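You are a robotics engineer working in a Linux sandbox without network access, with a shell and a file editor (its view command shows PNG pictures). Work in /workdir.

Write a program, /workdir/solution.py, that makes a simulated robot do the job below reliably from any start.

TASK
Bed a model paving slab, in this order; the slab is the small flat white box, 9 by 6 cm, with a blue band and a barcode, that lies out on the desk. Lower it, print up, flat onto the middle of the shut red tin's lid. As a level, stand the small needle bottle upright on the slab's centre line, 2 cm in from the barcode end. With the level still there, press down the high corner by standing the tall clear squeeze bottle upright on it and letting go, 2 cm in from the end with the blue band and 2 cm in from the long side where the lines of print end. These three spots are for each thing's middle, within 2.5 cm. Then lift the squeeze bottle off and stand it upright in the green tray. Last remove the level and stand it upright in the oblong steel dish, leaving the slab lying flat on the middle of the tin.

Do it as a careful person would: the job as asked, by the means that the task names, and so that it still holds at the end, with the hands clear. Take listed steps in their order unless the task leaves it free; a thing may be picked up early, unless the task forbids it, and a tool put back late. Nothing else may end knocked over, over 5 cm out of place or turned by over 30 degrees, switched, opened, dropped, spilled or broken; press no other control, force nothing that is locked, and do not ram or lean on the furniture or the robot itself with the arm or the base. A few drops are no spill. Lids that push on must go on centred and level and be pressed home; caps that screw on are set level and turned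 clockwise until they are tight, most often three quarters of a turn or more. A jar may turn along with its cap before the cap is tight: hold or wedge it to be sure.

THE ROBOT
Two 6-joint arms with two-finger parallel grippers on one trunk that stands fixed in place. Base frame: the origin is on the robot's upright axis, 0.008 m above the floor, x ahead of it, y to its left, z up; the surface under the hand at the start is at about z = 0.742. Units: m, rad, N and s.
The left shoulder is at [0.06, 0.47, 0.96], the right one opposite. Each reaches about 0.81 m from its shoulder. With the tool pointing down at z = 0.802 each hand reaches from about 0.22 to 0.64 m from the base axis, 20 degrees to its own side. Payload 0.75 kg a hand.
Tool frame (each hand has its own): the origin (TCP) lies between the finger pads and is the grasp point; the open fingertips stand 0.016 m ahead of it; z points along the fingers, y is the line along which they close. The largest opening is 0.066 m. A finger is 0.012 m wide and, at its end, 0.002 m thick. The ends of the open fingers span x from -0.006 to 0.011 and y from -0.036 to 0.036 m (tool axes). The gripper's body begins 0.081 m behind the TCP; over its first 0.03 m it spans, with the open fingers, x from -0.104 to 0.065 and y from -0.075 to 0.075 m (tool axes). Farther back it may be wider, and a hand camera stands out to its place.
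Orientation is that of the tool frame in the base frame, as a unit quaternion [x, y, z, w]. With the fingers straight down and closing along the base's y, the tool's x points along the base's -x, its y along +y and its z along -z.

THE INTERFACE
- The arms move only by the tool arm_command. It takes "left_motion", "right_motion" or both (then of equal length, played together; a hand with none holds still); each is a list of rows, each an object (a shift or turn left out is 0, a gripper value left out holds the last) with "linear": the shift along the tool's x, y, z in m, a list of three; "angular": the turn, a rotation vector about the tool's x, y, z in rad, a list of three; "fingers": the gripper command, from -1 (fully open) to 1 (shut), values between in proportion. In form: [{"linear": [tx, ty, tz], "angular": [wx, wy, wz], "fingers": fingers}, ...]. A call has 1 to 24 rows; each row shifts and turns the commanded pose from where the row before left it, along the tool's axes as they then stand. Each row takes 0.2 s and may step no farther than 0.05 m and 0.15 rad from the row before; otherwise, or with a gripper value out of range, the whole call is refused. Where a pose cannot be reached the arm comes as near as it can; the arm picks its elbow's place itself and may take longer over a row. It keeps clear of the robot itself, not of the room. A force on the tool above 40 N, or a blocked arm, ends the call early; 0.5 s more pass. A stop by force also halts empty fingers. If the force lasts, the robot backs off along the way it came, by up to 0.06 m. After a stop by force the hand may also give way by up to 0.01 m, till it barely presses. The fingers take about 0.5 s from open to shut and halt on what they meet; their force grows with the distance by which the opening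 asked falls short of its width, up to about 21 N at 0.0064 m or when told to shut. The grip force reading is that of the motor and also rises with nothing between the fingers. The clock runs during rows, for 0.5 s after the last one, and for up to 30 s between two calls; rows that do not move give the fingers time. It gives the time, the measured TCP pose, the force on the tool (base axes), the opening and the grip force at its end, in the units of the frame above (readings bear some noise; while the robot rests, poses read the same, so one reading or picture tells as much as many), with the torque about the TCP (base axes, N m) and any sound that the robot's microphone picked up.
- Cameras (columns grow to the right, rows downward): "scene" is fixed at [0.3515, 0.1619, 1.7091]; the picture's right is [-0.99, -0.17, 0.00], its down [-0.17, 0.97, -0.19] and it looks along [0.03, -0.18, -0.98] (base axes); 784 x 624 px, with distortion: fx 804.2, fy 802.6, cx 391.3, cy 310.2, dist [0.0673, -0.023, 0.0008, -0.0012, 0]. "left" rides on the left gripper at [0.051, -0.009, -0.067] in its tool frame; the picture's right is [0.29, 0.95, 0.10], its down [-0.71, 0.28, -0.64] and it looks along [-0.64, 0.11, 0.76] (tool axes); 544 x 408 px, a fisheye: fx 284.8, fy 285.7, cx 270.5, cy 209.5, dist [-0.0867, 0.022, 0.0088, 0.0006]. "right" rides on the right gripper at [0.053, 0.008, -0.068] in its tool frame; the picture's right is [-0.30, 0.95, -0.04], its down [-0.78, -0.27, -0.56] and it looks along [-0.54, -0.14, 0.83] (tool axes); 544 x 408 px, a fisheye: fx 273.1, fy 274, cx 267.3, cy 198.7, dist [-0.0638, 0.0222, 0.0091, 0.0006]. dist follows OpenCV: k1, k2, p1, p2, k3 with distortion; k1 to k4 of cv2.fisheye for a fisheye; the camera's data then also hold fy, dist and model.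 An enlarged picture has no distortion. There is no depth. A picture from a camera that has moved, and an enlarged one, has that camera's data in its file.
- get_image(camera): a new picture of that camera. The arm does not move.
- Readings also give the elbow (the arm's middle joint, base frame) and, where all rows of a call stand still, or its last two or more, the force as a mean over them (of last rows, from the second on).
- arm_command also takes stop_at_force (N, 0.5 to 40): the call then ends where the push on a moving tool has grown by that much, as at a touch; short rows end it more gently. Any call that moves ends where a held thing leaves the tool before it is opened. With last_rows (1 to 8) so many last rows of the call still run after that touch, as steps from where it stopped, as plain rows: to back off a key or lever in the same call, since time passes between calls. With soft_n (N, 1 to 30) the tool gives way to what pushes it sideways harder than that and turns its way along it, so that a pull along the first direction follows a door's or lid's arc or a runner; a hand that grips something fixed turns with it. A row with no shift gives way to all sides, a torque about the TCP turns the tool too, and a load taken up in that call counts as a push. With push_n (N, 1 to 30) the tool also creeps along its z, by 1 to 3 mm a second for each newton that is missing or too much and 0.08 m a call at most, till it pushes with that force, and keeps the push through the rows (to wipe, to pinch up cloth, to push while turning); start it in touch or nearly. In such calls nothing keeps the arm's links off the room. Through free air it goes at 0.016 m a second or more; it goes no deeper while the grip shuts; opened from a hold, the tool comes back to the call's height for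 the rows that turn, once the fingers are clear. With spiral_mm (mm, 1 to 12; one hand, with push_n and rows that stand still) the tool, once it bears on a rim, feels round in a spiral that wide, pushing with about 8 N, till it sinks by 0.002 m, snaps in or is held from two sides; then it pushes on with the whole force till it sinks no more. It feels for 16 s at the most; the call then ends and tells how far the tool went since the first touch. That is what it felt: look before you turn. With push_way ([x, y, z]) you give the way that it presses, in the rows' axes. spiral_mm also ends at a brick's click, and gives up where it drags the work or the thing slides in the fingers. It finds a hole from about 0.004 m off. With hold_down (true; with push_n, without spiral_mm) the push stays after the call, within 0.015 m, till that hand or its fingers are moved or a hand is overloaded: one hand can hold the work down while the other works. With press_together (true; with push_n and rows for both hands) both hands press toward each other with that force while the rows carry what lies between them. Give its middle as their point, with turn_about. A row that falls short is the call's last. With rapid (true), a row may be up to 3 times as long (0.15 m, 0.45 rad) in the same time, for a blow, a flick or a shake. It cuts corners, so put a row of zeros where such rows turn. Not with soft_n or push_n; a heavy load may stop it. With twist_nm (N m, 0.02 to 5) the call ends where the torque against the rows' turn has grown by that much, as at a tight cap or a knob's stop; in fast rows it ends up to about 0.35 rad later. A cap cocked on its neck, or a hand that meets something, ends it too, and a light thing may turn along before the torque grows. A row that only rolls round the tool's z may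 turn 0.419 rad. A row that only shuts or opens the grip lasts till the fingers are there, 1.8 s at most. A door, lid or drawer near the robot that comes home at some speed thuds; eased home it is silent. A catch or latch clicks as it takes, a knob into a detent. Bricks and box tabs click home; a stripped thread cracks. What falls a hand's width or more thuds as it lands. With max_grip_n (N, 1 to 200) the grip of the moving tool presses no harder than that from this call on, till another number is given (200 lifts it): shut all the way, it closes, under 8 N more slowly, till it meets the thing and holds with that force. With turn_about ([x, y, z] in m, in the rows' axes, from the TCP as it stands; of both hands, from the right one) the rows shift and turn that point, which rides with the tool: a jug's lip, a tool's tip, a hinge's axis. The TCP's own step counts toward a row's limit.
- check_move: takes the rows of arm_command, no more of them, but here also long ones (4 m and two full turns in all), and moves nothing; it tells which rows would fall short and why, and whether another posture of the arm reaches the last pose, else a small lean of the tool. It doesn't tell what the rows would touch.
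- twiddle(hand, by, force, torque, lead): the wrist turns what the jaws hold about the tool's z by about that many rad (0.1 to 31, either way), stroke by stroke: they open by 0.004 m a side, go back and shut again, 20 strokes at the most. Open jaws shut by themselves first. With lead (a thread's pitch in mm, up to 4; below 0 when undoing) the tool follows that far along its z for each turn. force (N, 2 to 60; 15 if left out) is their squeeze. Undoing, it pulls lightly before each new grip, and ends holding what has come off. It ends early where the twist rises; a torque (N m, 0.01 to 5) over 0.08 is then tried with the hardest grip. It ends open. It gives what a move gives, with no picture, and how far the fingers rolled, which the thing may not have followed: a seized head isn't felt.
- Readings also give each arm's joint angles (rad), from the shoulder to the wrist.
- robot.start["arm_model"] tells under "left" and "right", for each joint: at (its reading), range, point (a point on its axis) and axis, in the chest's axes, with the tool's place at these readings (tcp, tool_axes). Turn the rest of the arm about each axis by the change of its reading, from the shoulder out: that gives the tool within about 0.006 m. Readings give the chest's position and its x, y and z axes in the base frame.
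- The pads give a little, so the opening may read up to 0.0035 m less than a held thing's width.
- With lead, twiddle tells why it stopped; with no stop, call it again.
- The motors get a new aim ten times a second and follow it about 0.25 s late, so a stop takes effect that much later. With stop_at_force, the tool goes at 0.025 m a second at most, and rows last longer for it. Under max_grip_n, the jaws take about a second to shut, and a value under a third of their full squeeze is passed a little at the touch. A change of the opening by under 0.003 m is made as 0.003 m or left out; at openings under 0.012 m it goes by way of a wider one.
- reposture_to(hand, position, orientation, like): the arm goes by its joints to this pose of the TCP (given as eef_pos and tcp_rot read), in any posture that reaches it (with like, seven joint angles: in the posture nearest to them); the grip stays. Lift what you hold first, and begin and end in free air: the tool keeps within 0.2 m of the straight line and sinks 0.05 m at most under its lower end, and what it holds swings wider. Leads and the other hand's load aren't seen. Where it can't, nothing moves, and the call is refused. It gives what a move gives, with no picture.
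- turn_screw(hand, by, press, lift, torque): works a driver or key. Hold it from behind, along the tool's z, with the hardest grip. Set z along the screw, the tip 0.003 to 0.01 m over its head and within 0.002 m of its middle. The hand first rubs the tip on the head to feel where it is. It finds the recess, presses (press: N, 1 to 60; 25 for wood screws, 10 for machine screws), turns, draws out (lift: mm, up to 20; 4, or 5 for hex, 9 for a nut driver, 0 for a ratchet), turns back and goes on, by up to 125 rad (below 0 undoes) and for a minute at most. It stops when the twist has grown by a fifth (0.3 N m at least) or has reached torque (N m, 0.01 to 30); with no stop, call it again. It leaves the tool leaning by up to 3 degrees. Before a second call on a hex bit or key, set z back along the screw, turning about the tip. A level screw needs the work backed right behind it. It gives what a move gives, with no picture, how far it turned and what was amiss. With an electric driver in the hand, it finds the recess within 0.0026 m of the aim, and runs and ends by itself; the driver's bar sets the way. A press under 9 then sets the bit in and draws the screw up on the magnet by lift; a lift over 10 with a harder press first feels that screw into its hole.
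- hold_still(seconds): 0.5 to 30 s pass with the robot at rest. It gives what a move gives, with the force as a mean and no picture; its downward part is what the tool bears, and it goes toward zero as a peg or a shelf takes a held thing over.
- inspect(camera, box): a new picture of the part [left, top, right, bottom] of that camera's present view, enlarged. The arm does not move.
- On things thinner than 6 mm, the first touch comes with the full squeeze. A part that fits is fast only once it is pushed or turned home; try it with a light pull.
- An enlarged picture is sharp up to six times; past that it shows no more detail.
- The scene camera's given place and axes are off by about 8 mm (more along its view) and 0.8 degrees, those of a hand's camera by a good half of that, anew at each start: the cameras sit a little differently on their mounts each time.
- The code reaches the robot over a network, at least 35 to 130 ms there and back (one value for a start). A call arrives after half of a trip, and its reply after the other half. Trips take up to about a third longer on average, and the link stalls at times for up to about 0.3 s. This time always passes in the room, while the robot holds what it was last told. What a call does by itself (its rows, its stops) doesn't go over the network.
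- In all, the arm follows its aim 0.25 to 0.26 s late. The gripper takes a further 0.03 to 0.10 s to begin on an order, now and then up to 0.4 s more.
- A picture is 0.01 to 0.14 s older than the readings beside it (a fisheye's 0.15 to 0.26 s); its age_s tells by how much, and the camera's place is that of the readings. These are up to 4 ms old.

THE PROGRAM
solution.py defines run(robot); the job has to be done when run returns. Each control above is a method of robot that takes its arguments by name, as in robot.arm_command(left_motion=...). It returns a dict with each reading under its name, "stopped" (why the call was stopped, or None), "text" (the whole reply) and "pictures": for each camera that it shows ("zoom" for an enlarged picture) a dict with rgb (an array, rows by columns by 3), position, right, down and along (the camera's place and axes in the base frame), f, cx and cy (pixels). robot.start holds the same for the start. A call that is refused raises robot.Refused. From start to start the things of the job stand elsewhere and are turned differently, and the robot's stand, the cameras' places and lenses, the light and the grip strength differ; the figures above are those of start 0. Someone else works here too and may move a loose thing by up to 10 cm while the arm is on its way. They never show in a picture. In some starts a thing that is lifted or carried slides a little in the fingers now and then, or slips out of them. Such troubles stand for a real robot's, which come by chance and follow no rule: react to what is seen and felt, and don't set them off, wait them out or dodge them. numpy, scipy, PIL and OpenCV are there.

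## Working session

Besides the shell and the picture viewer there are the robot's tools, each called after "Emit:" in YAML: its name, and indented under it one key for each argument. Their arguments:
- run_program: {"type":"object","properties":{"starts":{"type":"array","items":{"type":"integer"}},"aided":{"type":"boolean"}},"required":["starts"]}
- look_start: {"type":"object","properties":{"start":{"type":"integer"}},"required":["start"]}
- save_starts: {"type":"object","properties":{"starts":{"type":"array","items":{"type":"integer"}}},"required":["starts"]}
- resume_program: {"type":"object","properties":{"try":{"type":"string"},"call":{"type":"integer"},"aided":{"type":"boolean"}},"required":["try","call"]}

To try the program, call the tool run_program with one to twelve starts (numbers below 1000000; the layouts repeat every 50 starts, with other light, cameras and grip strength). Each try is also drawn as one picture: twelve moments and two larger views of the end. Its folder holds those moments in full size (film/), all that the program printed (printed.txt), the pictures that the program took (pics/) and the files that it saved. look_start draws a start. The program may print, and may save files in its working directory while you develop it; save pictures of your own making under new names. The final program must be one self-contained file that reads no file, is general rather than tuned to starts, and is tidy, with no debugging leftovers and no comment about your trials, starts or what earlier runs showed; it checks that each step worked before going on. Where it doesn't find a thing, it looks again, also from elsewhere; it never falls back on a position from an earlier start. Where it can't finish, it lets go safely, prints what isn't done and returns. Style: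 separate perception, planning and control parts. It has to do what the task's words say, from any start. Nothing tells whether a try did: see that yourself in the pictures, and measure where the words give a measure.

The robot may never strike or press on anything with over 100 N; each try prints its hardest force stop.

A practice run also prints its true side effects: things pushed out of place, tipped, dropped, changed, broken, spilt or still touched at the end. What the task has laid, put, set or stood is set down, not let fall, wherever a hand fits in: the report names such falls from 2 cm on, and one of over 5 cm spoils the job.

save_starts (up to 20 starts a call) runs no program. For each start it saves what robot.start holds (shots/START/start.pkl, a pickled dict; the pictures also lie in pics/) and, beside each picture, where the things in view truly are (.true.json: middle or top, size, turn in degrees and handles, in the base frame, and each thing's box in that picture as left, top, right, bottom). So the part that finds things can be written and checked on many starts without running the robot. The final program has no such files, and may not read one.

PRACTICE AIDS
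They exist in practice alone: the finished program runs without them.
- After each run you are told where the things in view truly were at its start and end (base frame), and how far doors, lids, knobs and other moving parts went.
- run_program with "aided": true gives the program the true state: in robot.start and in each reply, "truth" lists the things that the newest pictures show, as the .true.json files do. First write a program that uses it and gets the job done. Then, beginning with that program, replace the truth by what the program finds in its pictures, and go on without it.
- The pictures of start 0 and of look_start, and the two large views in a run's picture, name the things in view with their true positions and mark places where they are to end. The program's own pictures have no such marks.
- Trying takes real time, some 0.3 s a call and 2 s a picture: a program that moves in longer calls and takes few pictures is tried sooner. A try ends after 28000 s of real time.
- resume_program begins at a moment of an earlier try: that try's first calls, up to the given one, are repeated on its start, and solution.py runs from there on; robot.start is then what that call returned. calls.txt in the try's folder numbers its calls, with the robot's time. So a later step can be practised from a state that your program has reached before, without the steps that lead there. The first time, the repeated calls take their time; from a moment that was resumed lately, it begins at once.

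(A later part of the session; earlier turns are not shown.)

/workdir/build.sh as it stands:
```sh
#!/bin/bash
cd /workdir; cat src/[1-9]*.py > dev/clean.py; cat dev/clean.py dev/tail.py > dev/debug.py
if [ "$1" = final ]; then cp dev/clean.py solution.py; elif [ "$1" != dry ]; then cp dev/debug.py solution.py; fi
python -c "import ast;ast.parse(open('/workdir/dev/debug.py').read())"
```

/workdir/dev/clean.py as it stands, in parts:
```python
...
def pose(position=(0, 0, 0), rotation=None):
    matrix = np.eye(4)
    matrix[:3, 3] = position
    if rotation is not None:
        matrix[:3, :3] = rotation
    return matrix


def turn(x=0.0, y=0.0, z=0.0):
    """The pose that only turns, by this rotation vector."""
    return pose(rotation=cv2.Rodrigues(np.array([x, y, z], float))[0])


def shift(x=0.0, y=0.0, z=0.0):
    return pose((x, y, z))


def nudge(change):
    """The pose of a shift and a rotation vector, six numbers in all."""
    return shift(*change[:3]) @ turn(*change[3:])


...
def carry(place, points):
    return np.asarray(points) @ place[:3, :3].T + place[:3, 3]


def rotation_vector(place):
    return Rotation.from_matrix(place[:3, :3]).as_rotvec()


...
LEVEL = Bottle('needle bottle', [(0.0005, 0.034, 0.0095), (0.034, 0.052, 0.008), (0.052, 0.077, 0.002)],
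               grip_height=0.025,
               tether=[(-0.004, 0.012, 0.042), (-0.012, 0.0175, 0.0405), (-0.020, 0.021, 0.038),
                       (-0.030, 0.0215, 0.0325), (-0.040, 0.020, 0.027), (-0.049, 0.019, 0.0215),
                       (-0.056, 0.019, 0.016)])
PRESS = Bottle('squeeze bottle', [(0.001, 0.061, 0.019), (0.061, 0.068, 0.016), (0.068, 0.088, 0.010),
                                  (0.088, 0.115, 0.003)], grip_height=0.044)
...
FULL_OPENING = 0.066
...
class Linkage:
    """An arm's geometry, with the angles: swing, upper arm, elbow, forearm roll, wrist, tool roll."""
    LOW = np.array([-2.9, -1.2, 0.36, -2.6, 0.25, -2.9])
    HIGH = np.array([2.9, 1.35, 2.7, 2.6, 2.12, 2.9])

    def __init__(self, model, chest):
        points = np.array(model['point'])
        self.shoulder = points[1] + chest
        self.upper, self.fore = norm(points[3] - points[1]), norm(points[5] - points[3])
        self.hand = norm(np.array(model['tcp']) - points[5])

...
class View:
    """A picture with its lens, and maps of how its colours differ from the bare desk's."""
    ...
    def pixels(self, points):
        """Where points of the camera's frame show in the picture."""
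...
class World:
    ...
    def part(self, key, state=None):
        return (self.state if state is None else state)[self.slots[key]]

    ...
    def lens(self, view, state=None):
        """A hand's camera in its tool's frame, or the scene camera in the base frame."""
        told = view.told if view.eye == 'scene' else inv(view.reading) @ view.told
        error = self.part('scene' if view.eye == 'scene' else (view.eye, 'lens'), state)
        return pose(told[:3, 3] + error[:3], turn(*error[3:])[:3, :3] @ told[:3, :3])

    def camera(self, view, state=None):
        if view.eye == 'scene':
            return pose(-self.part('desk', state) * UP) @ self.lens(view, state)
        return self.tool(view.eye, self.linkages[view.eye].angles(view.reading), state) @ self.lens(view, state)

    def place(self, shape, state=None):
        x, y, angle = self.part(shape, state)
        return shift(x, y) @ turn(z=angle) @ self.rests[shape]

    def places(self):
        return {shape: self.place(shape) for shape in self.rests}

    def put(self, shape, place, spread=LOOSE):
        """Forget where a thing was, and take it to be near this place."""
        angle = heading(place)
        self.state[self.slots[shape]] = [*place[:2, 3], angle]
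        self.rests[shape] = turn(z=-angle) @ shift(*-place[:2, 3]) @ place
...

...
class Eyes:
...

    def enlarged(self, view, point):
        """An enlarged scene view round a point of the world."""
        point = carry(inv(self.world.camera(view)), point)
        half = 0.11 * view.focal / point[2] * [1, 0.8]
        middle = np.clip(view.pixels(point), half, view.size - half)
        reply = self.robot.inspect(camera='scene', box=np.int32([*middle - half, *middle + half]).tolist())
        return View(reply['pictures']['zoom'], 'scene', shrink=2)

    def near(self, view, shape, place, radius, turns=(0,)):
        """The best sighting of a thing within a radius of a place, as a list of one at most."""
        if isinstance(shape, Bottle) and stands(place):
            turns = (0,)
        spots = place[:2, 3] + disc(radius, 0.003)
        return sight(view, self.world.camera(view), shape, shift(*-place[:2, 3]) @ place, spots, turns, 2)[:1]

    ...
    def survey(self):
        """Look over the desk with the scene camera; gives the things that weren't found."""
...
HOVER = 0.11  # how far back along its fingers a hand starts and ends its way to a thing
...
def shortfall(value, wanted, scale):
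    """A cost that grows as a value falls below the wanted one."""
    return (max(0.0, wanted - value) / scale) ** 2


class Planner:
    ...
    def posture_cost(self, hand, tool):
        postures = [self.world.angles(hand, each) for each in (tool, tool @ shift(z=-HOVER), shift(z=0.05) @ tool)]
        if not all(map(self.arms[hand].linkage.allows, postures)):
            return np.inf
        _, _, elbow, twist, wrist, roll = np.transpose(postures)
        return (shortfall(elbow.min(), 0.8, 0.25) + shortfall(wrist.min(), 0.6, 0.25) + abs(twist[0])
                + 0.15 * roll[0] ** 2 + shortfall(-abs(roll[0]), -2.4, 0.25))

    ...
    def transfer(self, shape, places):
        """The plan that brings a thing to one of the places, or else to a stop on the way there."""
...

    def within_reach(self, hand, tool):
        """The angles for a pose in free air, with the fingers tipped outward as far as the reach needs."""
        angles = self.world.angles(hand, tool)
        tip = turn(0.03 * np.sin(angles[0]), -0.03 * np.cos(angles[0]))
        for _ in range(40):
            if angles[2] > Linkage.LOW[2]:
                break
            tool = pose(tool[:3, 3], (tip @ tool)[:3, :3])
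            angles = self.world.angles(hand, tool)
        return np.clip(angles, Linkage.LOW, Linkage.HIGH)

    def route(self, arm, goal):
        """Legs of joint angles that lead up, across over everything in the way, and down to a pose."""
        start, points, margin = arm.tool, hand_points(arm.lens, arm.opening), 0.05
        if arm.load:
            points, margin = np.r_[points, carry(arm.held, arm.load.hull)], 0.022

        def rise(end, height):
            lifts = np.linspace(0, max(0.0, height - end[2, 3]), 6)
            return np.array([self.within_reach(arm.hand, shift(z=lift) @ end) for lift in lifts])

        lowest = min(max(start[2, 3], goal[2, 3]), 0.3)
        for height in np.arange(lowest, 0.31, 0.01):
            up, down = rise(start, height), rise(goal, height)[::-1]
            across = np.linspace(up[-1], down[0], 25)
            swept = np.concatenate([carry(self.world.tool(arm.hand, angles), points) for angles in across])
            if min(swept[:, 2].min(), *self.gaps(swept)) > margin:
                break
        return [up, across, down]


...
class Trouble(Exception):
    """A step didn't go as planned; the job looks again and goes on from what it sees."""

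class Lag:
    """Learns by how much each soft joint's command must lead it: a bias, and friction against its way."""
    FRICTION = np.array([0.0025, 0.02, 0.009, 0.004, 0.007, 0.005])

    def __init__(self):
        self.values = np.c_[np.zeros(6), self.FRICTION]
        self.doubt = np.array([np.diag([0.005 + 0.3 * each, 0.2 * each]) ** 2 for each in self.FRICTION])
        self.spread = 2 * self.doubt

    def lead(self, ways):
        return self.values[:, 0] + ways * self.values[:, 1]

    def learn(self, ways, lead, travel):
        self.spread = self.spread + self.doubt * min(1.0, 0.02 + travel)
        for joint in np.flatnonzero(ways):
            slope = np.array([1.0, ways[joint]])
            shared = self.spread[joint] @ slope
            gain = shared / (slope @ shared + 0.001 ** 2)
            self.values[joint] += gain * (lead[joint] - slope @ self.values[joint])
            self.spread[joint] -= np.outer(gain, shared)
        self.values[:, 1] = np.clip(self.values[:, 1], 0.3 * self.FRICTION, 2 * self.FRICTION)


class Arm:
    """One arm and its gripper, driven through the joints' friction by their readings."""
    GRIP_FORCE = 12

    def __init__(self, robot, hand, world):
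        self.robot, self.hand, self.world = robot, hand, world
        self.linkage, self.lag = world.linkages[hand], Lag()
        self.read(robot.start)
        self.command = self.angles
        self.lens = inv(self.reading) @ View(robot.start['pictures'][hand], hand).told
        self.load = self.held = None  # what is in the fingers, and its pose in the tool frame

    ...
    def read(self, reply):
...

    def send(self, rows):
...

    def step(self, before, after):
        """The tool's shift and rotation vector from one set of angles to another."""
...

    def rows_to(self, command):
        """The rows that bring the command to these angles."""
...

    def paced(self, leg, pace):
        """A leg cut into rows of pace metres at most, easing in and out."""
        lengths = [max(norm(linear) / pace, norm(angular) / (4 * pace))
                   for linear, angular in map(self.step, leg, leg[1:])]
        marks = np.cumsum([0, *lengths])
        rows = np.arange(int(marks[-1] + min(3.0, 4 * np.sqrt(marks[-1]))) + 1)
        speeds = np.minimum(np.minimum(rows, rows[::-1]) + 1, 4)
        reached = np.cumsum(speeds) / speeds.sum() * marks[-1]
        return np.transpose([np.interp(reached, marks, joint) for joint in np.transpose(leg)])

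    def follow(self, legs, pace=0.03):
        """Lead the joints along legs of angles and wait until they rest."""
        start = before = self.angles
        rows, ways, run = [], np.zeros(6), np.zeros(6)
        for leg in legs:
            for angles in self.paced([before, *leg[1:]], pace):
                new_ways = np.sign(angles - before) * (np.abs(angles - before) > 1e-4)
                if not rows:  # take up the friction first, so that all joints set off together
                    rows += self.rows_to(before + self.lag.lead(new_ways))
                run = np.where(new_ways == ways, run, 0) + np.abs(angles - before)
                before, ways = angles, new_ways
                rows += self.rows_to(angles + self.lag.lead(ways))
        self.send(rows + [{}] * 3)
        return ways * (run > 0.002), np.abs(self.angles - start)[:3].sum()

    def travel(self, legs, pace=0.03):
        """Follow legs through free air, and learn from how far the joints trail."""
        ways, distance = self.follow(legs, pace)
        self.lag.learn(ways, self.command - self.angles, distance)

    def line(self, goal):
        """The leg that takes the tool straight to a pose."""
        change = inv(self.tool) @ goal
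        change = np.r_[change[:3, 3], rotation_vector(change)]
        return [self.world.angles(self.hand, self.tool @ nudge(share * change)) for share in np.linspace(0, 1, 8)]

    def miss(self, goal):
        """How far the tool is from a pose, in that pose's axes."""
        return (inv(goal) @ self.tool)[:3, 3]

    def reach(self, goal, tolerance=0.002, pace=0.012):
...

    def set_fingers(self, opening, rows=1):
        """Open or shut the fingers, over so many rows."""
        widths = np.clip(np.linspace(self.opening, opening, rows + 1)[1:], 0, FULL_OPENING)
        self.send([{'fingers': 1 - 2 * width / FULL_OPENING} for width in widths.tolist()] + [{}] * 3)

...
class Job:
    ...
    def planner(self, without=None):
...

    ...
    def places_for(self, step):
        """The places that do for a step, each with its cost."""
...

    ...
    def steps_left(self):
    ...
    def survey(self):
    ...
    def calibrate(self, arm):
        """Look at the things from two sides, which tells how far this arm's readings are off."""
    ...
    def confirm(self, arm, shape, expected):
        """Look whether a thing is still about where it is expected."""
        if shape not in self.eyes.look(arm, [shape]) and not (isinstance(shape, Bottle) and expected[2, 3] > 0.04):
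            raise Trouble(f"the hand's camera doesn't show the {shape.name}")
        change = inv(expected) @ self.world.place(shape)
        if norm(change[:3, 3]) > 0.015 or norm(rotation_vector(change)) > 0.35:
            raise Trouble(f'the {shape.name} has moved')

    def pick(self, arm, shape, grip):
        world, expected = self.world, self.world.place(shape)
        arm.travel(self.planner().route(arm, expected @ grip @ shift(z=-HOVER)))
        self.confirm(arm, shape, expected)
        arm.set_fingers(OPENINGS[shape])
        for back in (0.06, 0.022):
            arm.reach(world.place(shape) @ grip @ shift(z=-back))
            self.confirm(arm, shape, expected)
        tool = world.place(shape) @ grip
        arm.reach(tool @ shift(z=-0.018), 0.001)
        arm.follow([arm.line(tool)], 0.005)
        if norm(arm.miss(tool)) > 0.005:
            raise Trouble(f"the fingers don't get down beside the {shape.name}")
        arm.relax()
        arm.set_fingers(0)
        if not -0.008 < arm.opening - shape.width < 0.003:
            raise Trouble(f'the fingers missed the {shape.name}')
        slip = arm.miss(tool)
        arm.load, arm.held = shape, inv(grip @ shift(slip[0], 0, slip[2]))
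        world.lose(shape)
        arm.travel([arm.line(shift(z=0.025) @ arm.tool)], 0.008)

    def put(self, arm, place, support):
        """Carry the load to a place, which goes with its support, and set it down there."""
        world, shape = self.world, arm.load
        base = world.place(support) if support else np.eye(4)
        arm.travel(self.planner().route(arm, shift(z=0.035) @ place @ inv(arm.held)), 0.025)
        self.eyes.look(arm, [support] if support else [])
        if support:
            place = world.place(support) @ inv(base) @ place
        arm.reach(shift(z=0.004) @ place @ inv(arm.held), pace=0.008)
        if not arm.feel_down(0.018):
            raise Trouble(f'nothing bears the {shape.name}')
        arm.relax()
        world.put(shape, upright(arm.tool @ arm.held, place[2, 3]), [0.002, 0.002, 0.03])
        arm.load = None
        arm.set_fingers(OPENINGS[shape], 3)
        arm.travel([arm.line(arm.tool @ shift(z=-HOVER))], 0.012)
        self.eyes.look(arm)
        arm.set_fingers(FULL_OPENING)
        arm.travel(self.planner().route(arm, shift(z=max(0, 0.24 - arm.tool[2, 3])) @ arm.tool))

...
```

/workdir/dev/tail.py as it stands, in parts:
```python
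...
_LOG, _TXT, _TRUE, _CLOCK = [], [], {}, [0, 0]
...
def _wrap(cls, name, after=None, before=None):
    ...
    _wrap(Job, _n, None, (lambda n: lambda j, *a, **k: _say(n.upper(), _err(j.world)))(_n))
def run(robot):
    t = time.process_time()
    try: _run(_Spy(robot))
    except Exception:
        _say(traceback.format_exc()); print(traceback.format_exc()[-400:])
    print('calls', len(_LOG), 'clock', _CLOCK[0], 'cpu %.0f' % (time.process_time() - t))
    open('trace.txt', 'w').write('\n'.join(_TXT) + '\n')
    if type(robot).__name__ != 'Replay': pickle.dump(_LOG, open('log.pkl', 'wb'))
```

View /workdir/view/a.png

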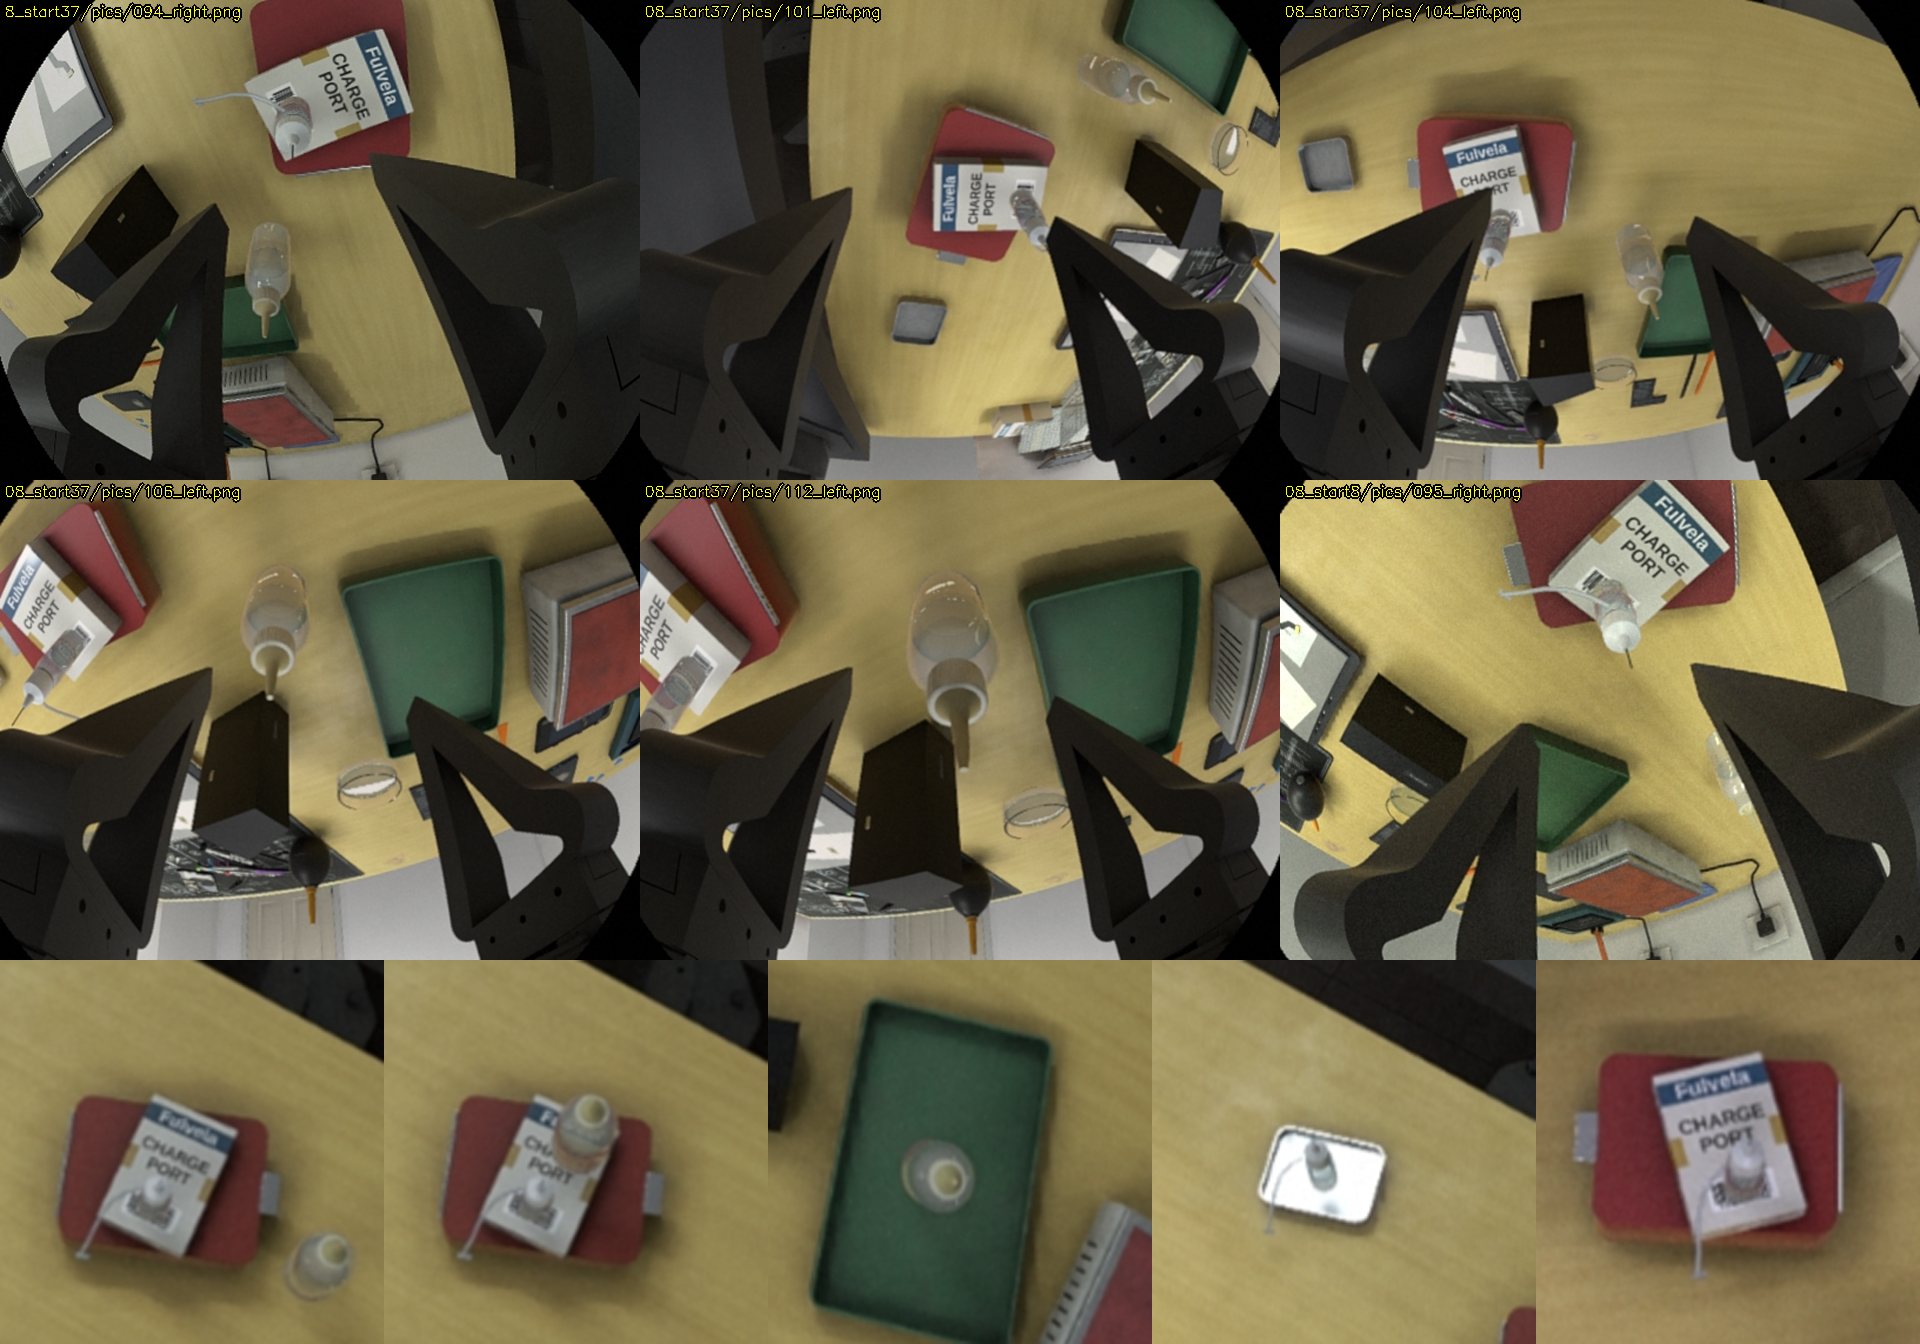

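```bash
cd /workdir; cat > dev/ed.py <<'E'
class F:
    def __init__(s,n):
        import glob; s.p=glob.glob(f'/workdir/src/{n}*.py')[0] if isinstance(n,int) else n; s.s=open(s.p).read()
    def __enter__(s): return s
    def __exit__(s,*e):
        if not e[0]: open(s.p,'w').write(s.s)
    def r(s,a,b):
        assert s.s.count(a)==1,(s.s.count(a),a); s.s=s.s.replace(a,b)
    def between(s,a,b,new):
        assert s.s.count(a)==1,(s.s.count(a),a); i=s.s.index(a); j=s.s.index(b,i+1) if b else len(s.s); s.s=s.s[:i]+new+s.s[j:]
E
PYTHONPATH=dev python - <<'E'
from ed import F
with F(1) as f:
    f.r("-1.2, 0.36,","-1.2, 0.55,")
with F(4) as f:
    f.between("    def within_reach(","    def route(","")
    f.r("self.within_reach(arm.hand, shift","arm.angles_for(shift")
    f.r("(tool, tool @ shift(z=-HOVER), shift(z=0.05) @ tool)","(tool, tool @ shift(z=-0.05), shift(z=0.035) @ tool)")
    f.r("shortfall(elbow.min(), 0.8, 0.25)","shortfall(elbow.min(), 0.9, 0.25)")
with F(5) as f:
    f.between("class Lag:","class Arm:",'''class Lag:
    """By how much each soft joint's command must lead it, against friction and the arm's weight."""
    FRICTION = np.array([0.0027, 0.0195, 0.0085, 0.002, 0.004, 0.0033])
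    SAG = np.array([0, -0.055, 0, 0, 0, 0])  # for each metre that the wrist reaches out
    AT_START = np.array([0, -0.016, 0, 0, 0, 0])

    def __init__(self, linkage):
        self.linkage, self.friction, self.bias = linkage, self.FRICTION, np.zeros(6)

    def lead(self, angles, ways):
        """The lead for joints that turn these ways (1, -1 or 0 each)."""
        out = self.linkage.upper * np.sin(angles[1]) + self.linkage.fore * np.sin(angles[1] + angles[2])
        return self.bias + out * self.SAG + ways * self.friction

    def learn(self, angles, ways, command):
        error = np.clip(command - angles - self.lead(angles, ways), -0.02, 0.02) * np.abs(ways)
        self.bias = self.bias + 0.2 * error
        self.friction = np.clip(self.friction + 0.08 * error * ways, 0.6 * self.FRICTION, 1.6 * self.FRICTION)


''')
    f.r("        self.linkage, self.lag = world.linkages[hand], Lag()\n","        self.linkage = world.linkages[hand]\n        self.lag = Lag(self.linkage)\n")
    f.r("        self.command = self.angles\n        self.lens","        self.command = self.angles + Lag.AT_START\n        self.lens")
    f.between("    def paced(","    def set_fingers(",'''    def paced(self, leg, pace):
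        """A leg cut into rows of pace metres at most, easing in and out."""
        marks = [0.0]
        for before, after in zip(leg, leg[1:]):
            linear, angular = self.step(before, after)
            bend = abs(after[2] - before[2]) / min(after[2], 1.2)  # friction reads as a large force on a straight arm
            marks.append(marks[-1] + max(norm(linear), norm(angular) / 4, bend / 3) / pace)
        rows = np.arange(int(marks[-1] + min(3.0, 4 * np.sqrt(marks[-1]))) + 1)
        speeds = np.minimum(np.minimum(rows, rows[::-1]) + 1, 4)
        reached = np.cumsum(speeds) / speeds.sum() * marks[-1]
        return np.transpose([np.interp(reached, marks, joint) for joint in np.transpose(leg)])

    def follow(self, legs, pace):
        """Lead the joints along legs of angles and let them come to rest; gives the ways they last turned."""
        before, rows, ways, run = self.angles, [], np.zeros(6), np.zeros(6)
        for leg in legs:
            for angles in self.paced([before, *leg[1:]], pace):
                new_ways = np.sign(angles - before) * (np.abs(angles - before) > 1e-4)
                if not rows:  # take up the friction first, so that all joints set off together
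                    rows += self.rows_to(before + self.lag.lead(before, new_ways))
                run = np.where(new_ways == ways, run, 0) + np.abs(angles - before)
                before, ways = angles, new_ways
                rows += self.rows_to(angles + self.lag.lead(angles, ways))
        self.send(rows + [{}] * 2)
        return ways * (run > 0.008)

    def travel(self, legs, pace=0.03):
        """Follow legs through free air, and learn from how far the joints trail."""
        ways = self.follow([leg for leg in legs if norm(leg[-1] - leg[0]) > 1e-3], pace)
        self.lag.learn(self.angles, ways, self.command)

    def angles_for(self, tool):
        """The angles for a pose, with the fingers tipped outward if it is out of reach otherwise."""
        angles = self.world.angles(self.hand, tool)
        tip = turn(0.01 * np.sin(angles[0]), -0.01 * np.cos(angles[0]))
        for _ in range(120):
            if angles[2] > Linkage.LOW[2] - 0.05:
                break
            tool = pose(tool[:3, 3], (tip @ tool)[:3, :3])
            angles = self.world.angles(self.hand, tool)
        return np.clip(angles, Linkage.LOW - 0.05, Linkage.HIGH + 0.05)

    def line(self, goal, start=None):
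        """The leg that takes the tool straight to a pose."""
        start = self.tool if start is None else start
        change = inv(start) @ goal
        change = np.r_[change[:3, 3], rotation_vector(change)]
        return [self.angles_for(start @ nudge(share * change)) for share in np.linspace(0, 1, 8)]

    def miss(self, goal):
        """How far the tool is from a pose, in that pose's axes."""
        return (inv(goal) @ self.tool)[:3, 3]

    def reach(self, goal, pace=0.012):
        """Go straight to a pose in free air, and again if the tool comes to rest off it."""
        for _ in range(3):
            self.travel([self.line(goal)], pace)
            if norm(self.miss(goal)) < 0.003:
                break

    def feel_down(self, goal):
        """Sink to a pose and a little below, until something bears the load; False if nothing does."""
        for depth in (0.004, 0.007, 0.010, 0.013):
            aim = shift(z=-depth) @ goal
            self.follow([self.line(aim)], 0.004)
            if self.tool[2, 3] - aim[2, 3] > 0.004:
                return True
        return False

    def relax(self):
        """Take the lead off the joints, so that the hand stays put when its load changes."""
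        self.send(self.rows_to(self.angles + self.lag.lead(self.angles, 0)))

''')
    f.r("for width in widths.tolist()] + [{}] * 3)","for width in widths.tolist()] + [{}] * 2)")
with F(3) as f:
    f.between("    def enlarged(","    def near(",'''    def enlarged(self, view, point, half=0.1):
        """A new, enlarged view of what lies within about half metres of a point of the world."""
        point = carry(inv(self.world.camera(view)), point)
        half = min(half * view.focal[0] / norm(point), view.size[1] / 2)
        middle = np.clip(view.pixels(point), half, view.size - half)
        reply = self.robot.inspect(camera=view.eye, box=np.int32([*middle - half, *middle + half]).tolist())
        return View(reply['pictures']['zoom'], view.eye, view.reading, shrink=2)

''')
with F(6) as f:
    f.r(" and not (isinstance(shape, Bottle) and expected[2, 3] > 0.04):"," and not isinstance(shape, Bottle):")
    f.r("        arm.reach(tool @ shift(z=-0.018), 0.001)\n        arm.follow([arm.line(tool)], 0.005)\n","        above = tool @ shift(z=-0.018)\n        arm.follow([arm.line(above), arm.line(tool, above)], 0.005)\n")
    f.r("arm.reach(shift(z=0.004) @ place @ inv(arm.held), pace=0.008)\n        if not arm.feel_down(0.018):","arm.reach(shift(z=0.01) @ place @ inv(arm.held), pace=0.008)\n        if not arm.feel_down(place @ inv(arm.held)):")
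    f.between("        arm.set_fingers(FULL_OPENING)\n        arm.travel(self.planner()","def run(",'''        self.rise(arm)

    def rise(self, arm):
        arm.travel([arm.line(shift(z=max(0, 0.24 - arm.tool[2, 3])) @ arm.tool)], 0.02)
        if arm.opening < FULL_OPENING - 0.001:
            arm.set_fingers(FULL_OPENING)

    def take(self, step):
        plan = self.planner().transfer(step.thing, self.places_for(step))
        if plan.hand is None:
            raise Trouble(f'no way to bring the {step.thing.name} to the {step.support.name}')
        arm = self.arms[plan.hand]
        if plan.hand not in self.calibrated:
            self.calibrate(arm)
            plan = self.planner().transfer(step.thing, self.places_for(step))
        if plan.hand == arm.hand:
            self.pick(arm, step.thing, plan.grip)
            self.put(arm, plan.place, step.support if plan.place[2, 3] > 0 else None)

    def recover(self):
        for arm in self.arms.values():
            if arm.load or arm.opening < 0.04:
                arm.load = None
                arm.set_fingers(FULL_OPENING)
            if arm.tool[2, 3] < 0.2:
                arm.travel([arm.line(arm.tool @ shift(z=-0.08))], 0.012)
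                self.rise(arm)

    def work(self):
        troubles = 0
        for _ in range(14):
            try:
                self.recover()
                self.survey()
                left = self.steps_left()
                if not left:
                    print('Done.')
                    return
                self.take(left[0])
            except Trouble as trouble:
                print(str(trouble)[:90])
                troubles += 1
                if troubles > 3:
                    return


''')
with F('dev/tail.py') as f:
    f.r("def run(robot):\n","""_V = {}
_wrap(Eyes, 'hand_view', lambda r, *a: _V.__setitem__(0, r))
_wrap(Eyes, 'scene_view', lambda r, *a: _V.__setitem__(0, r))
def _extra(r, e, arm=None, *a, **k):
    v, w = _V[0], e.world
    def tag(v):
        j = max(i for i, x in enumerate(_LOG) if x[0] == ('get_image' if v is _V[0] else 'inspect'))
        _LOG[j][1]['dev'] = dict(camera=w.camera(v), places={s.name: p for s, p in w.places().items()}, reading=v.reading, lens=w.lens(v), opening=arm and arm.opening, load=arm and arm.load and arm.load.name, held=arm and arm.held, desk=w.part('desk')[0])
    tag(v)
    for s in (LEVEL, PRESS):
        if s in w.rests and not (arm and arm.load):
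            p = carry(w.place(s), [0, 0, s.height / 2])
            if (not arm and p[2] > s.height / 2 + 1e-4) or (arm and norm((inv(arm.tool) @ [*p, 1])[:2]) < 0.03 and norm(arm.tool[:3, 3] - p) > 0.07): tag(e.enlarged(v, p, 0.08))
_wrap(Eyes, 'look', _extra); _wrap(Eyes, 'survey', _extra)
def run(robot):
""")
E
./build.sh
```

```text
(no output)
```

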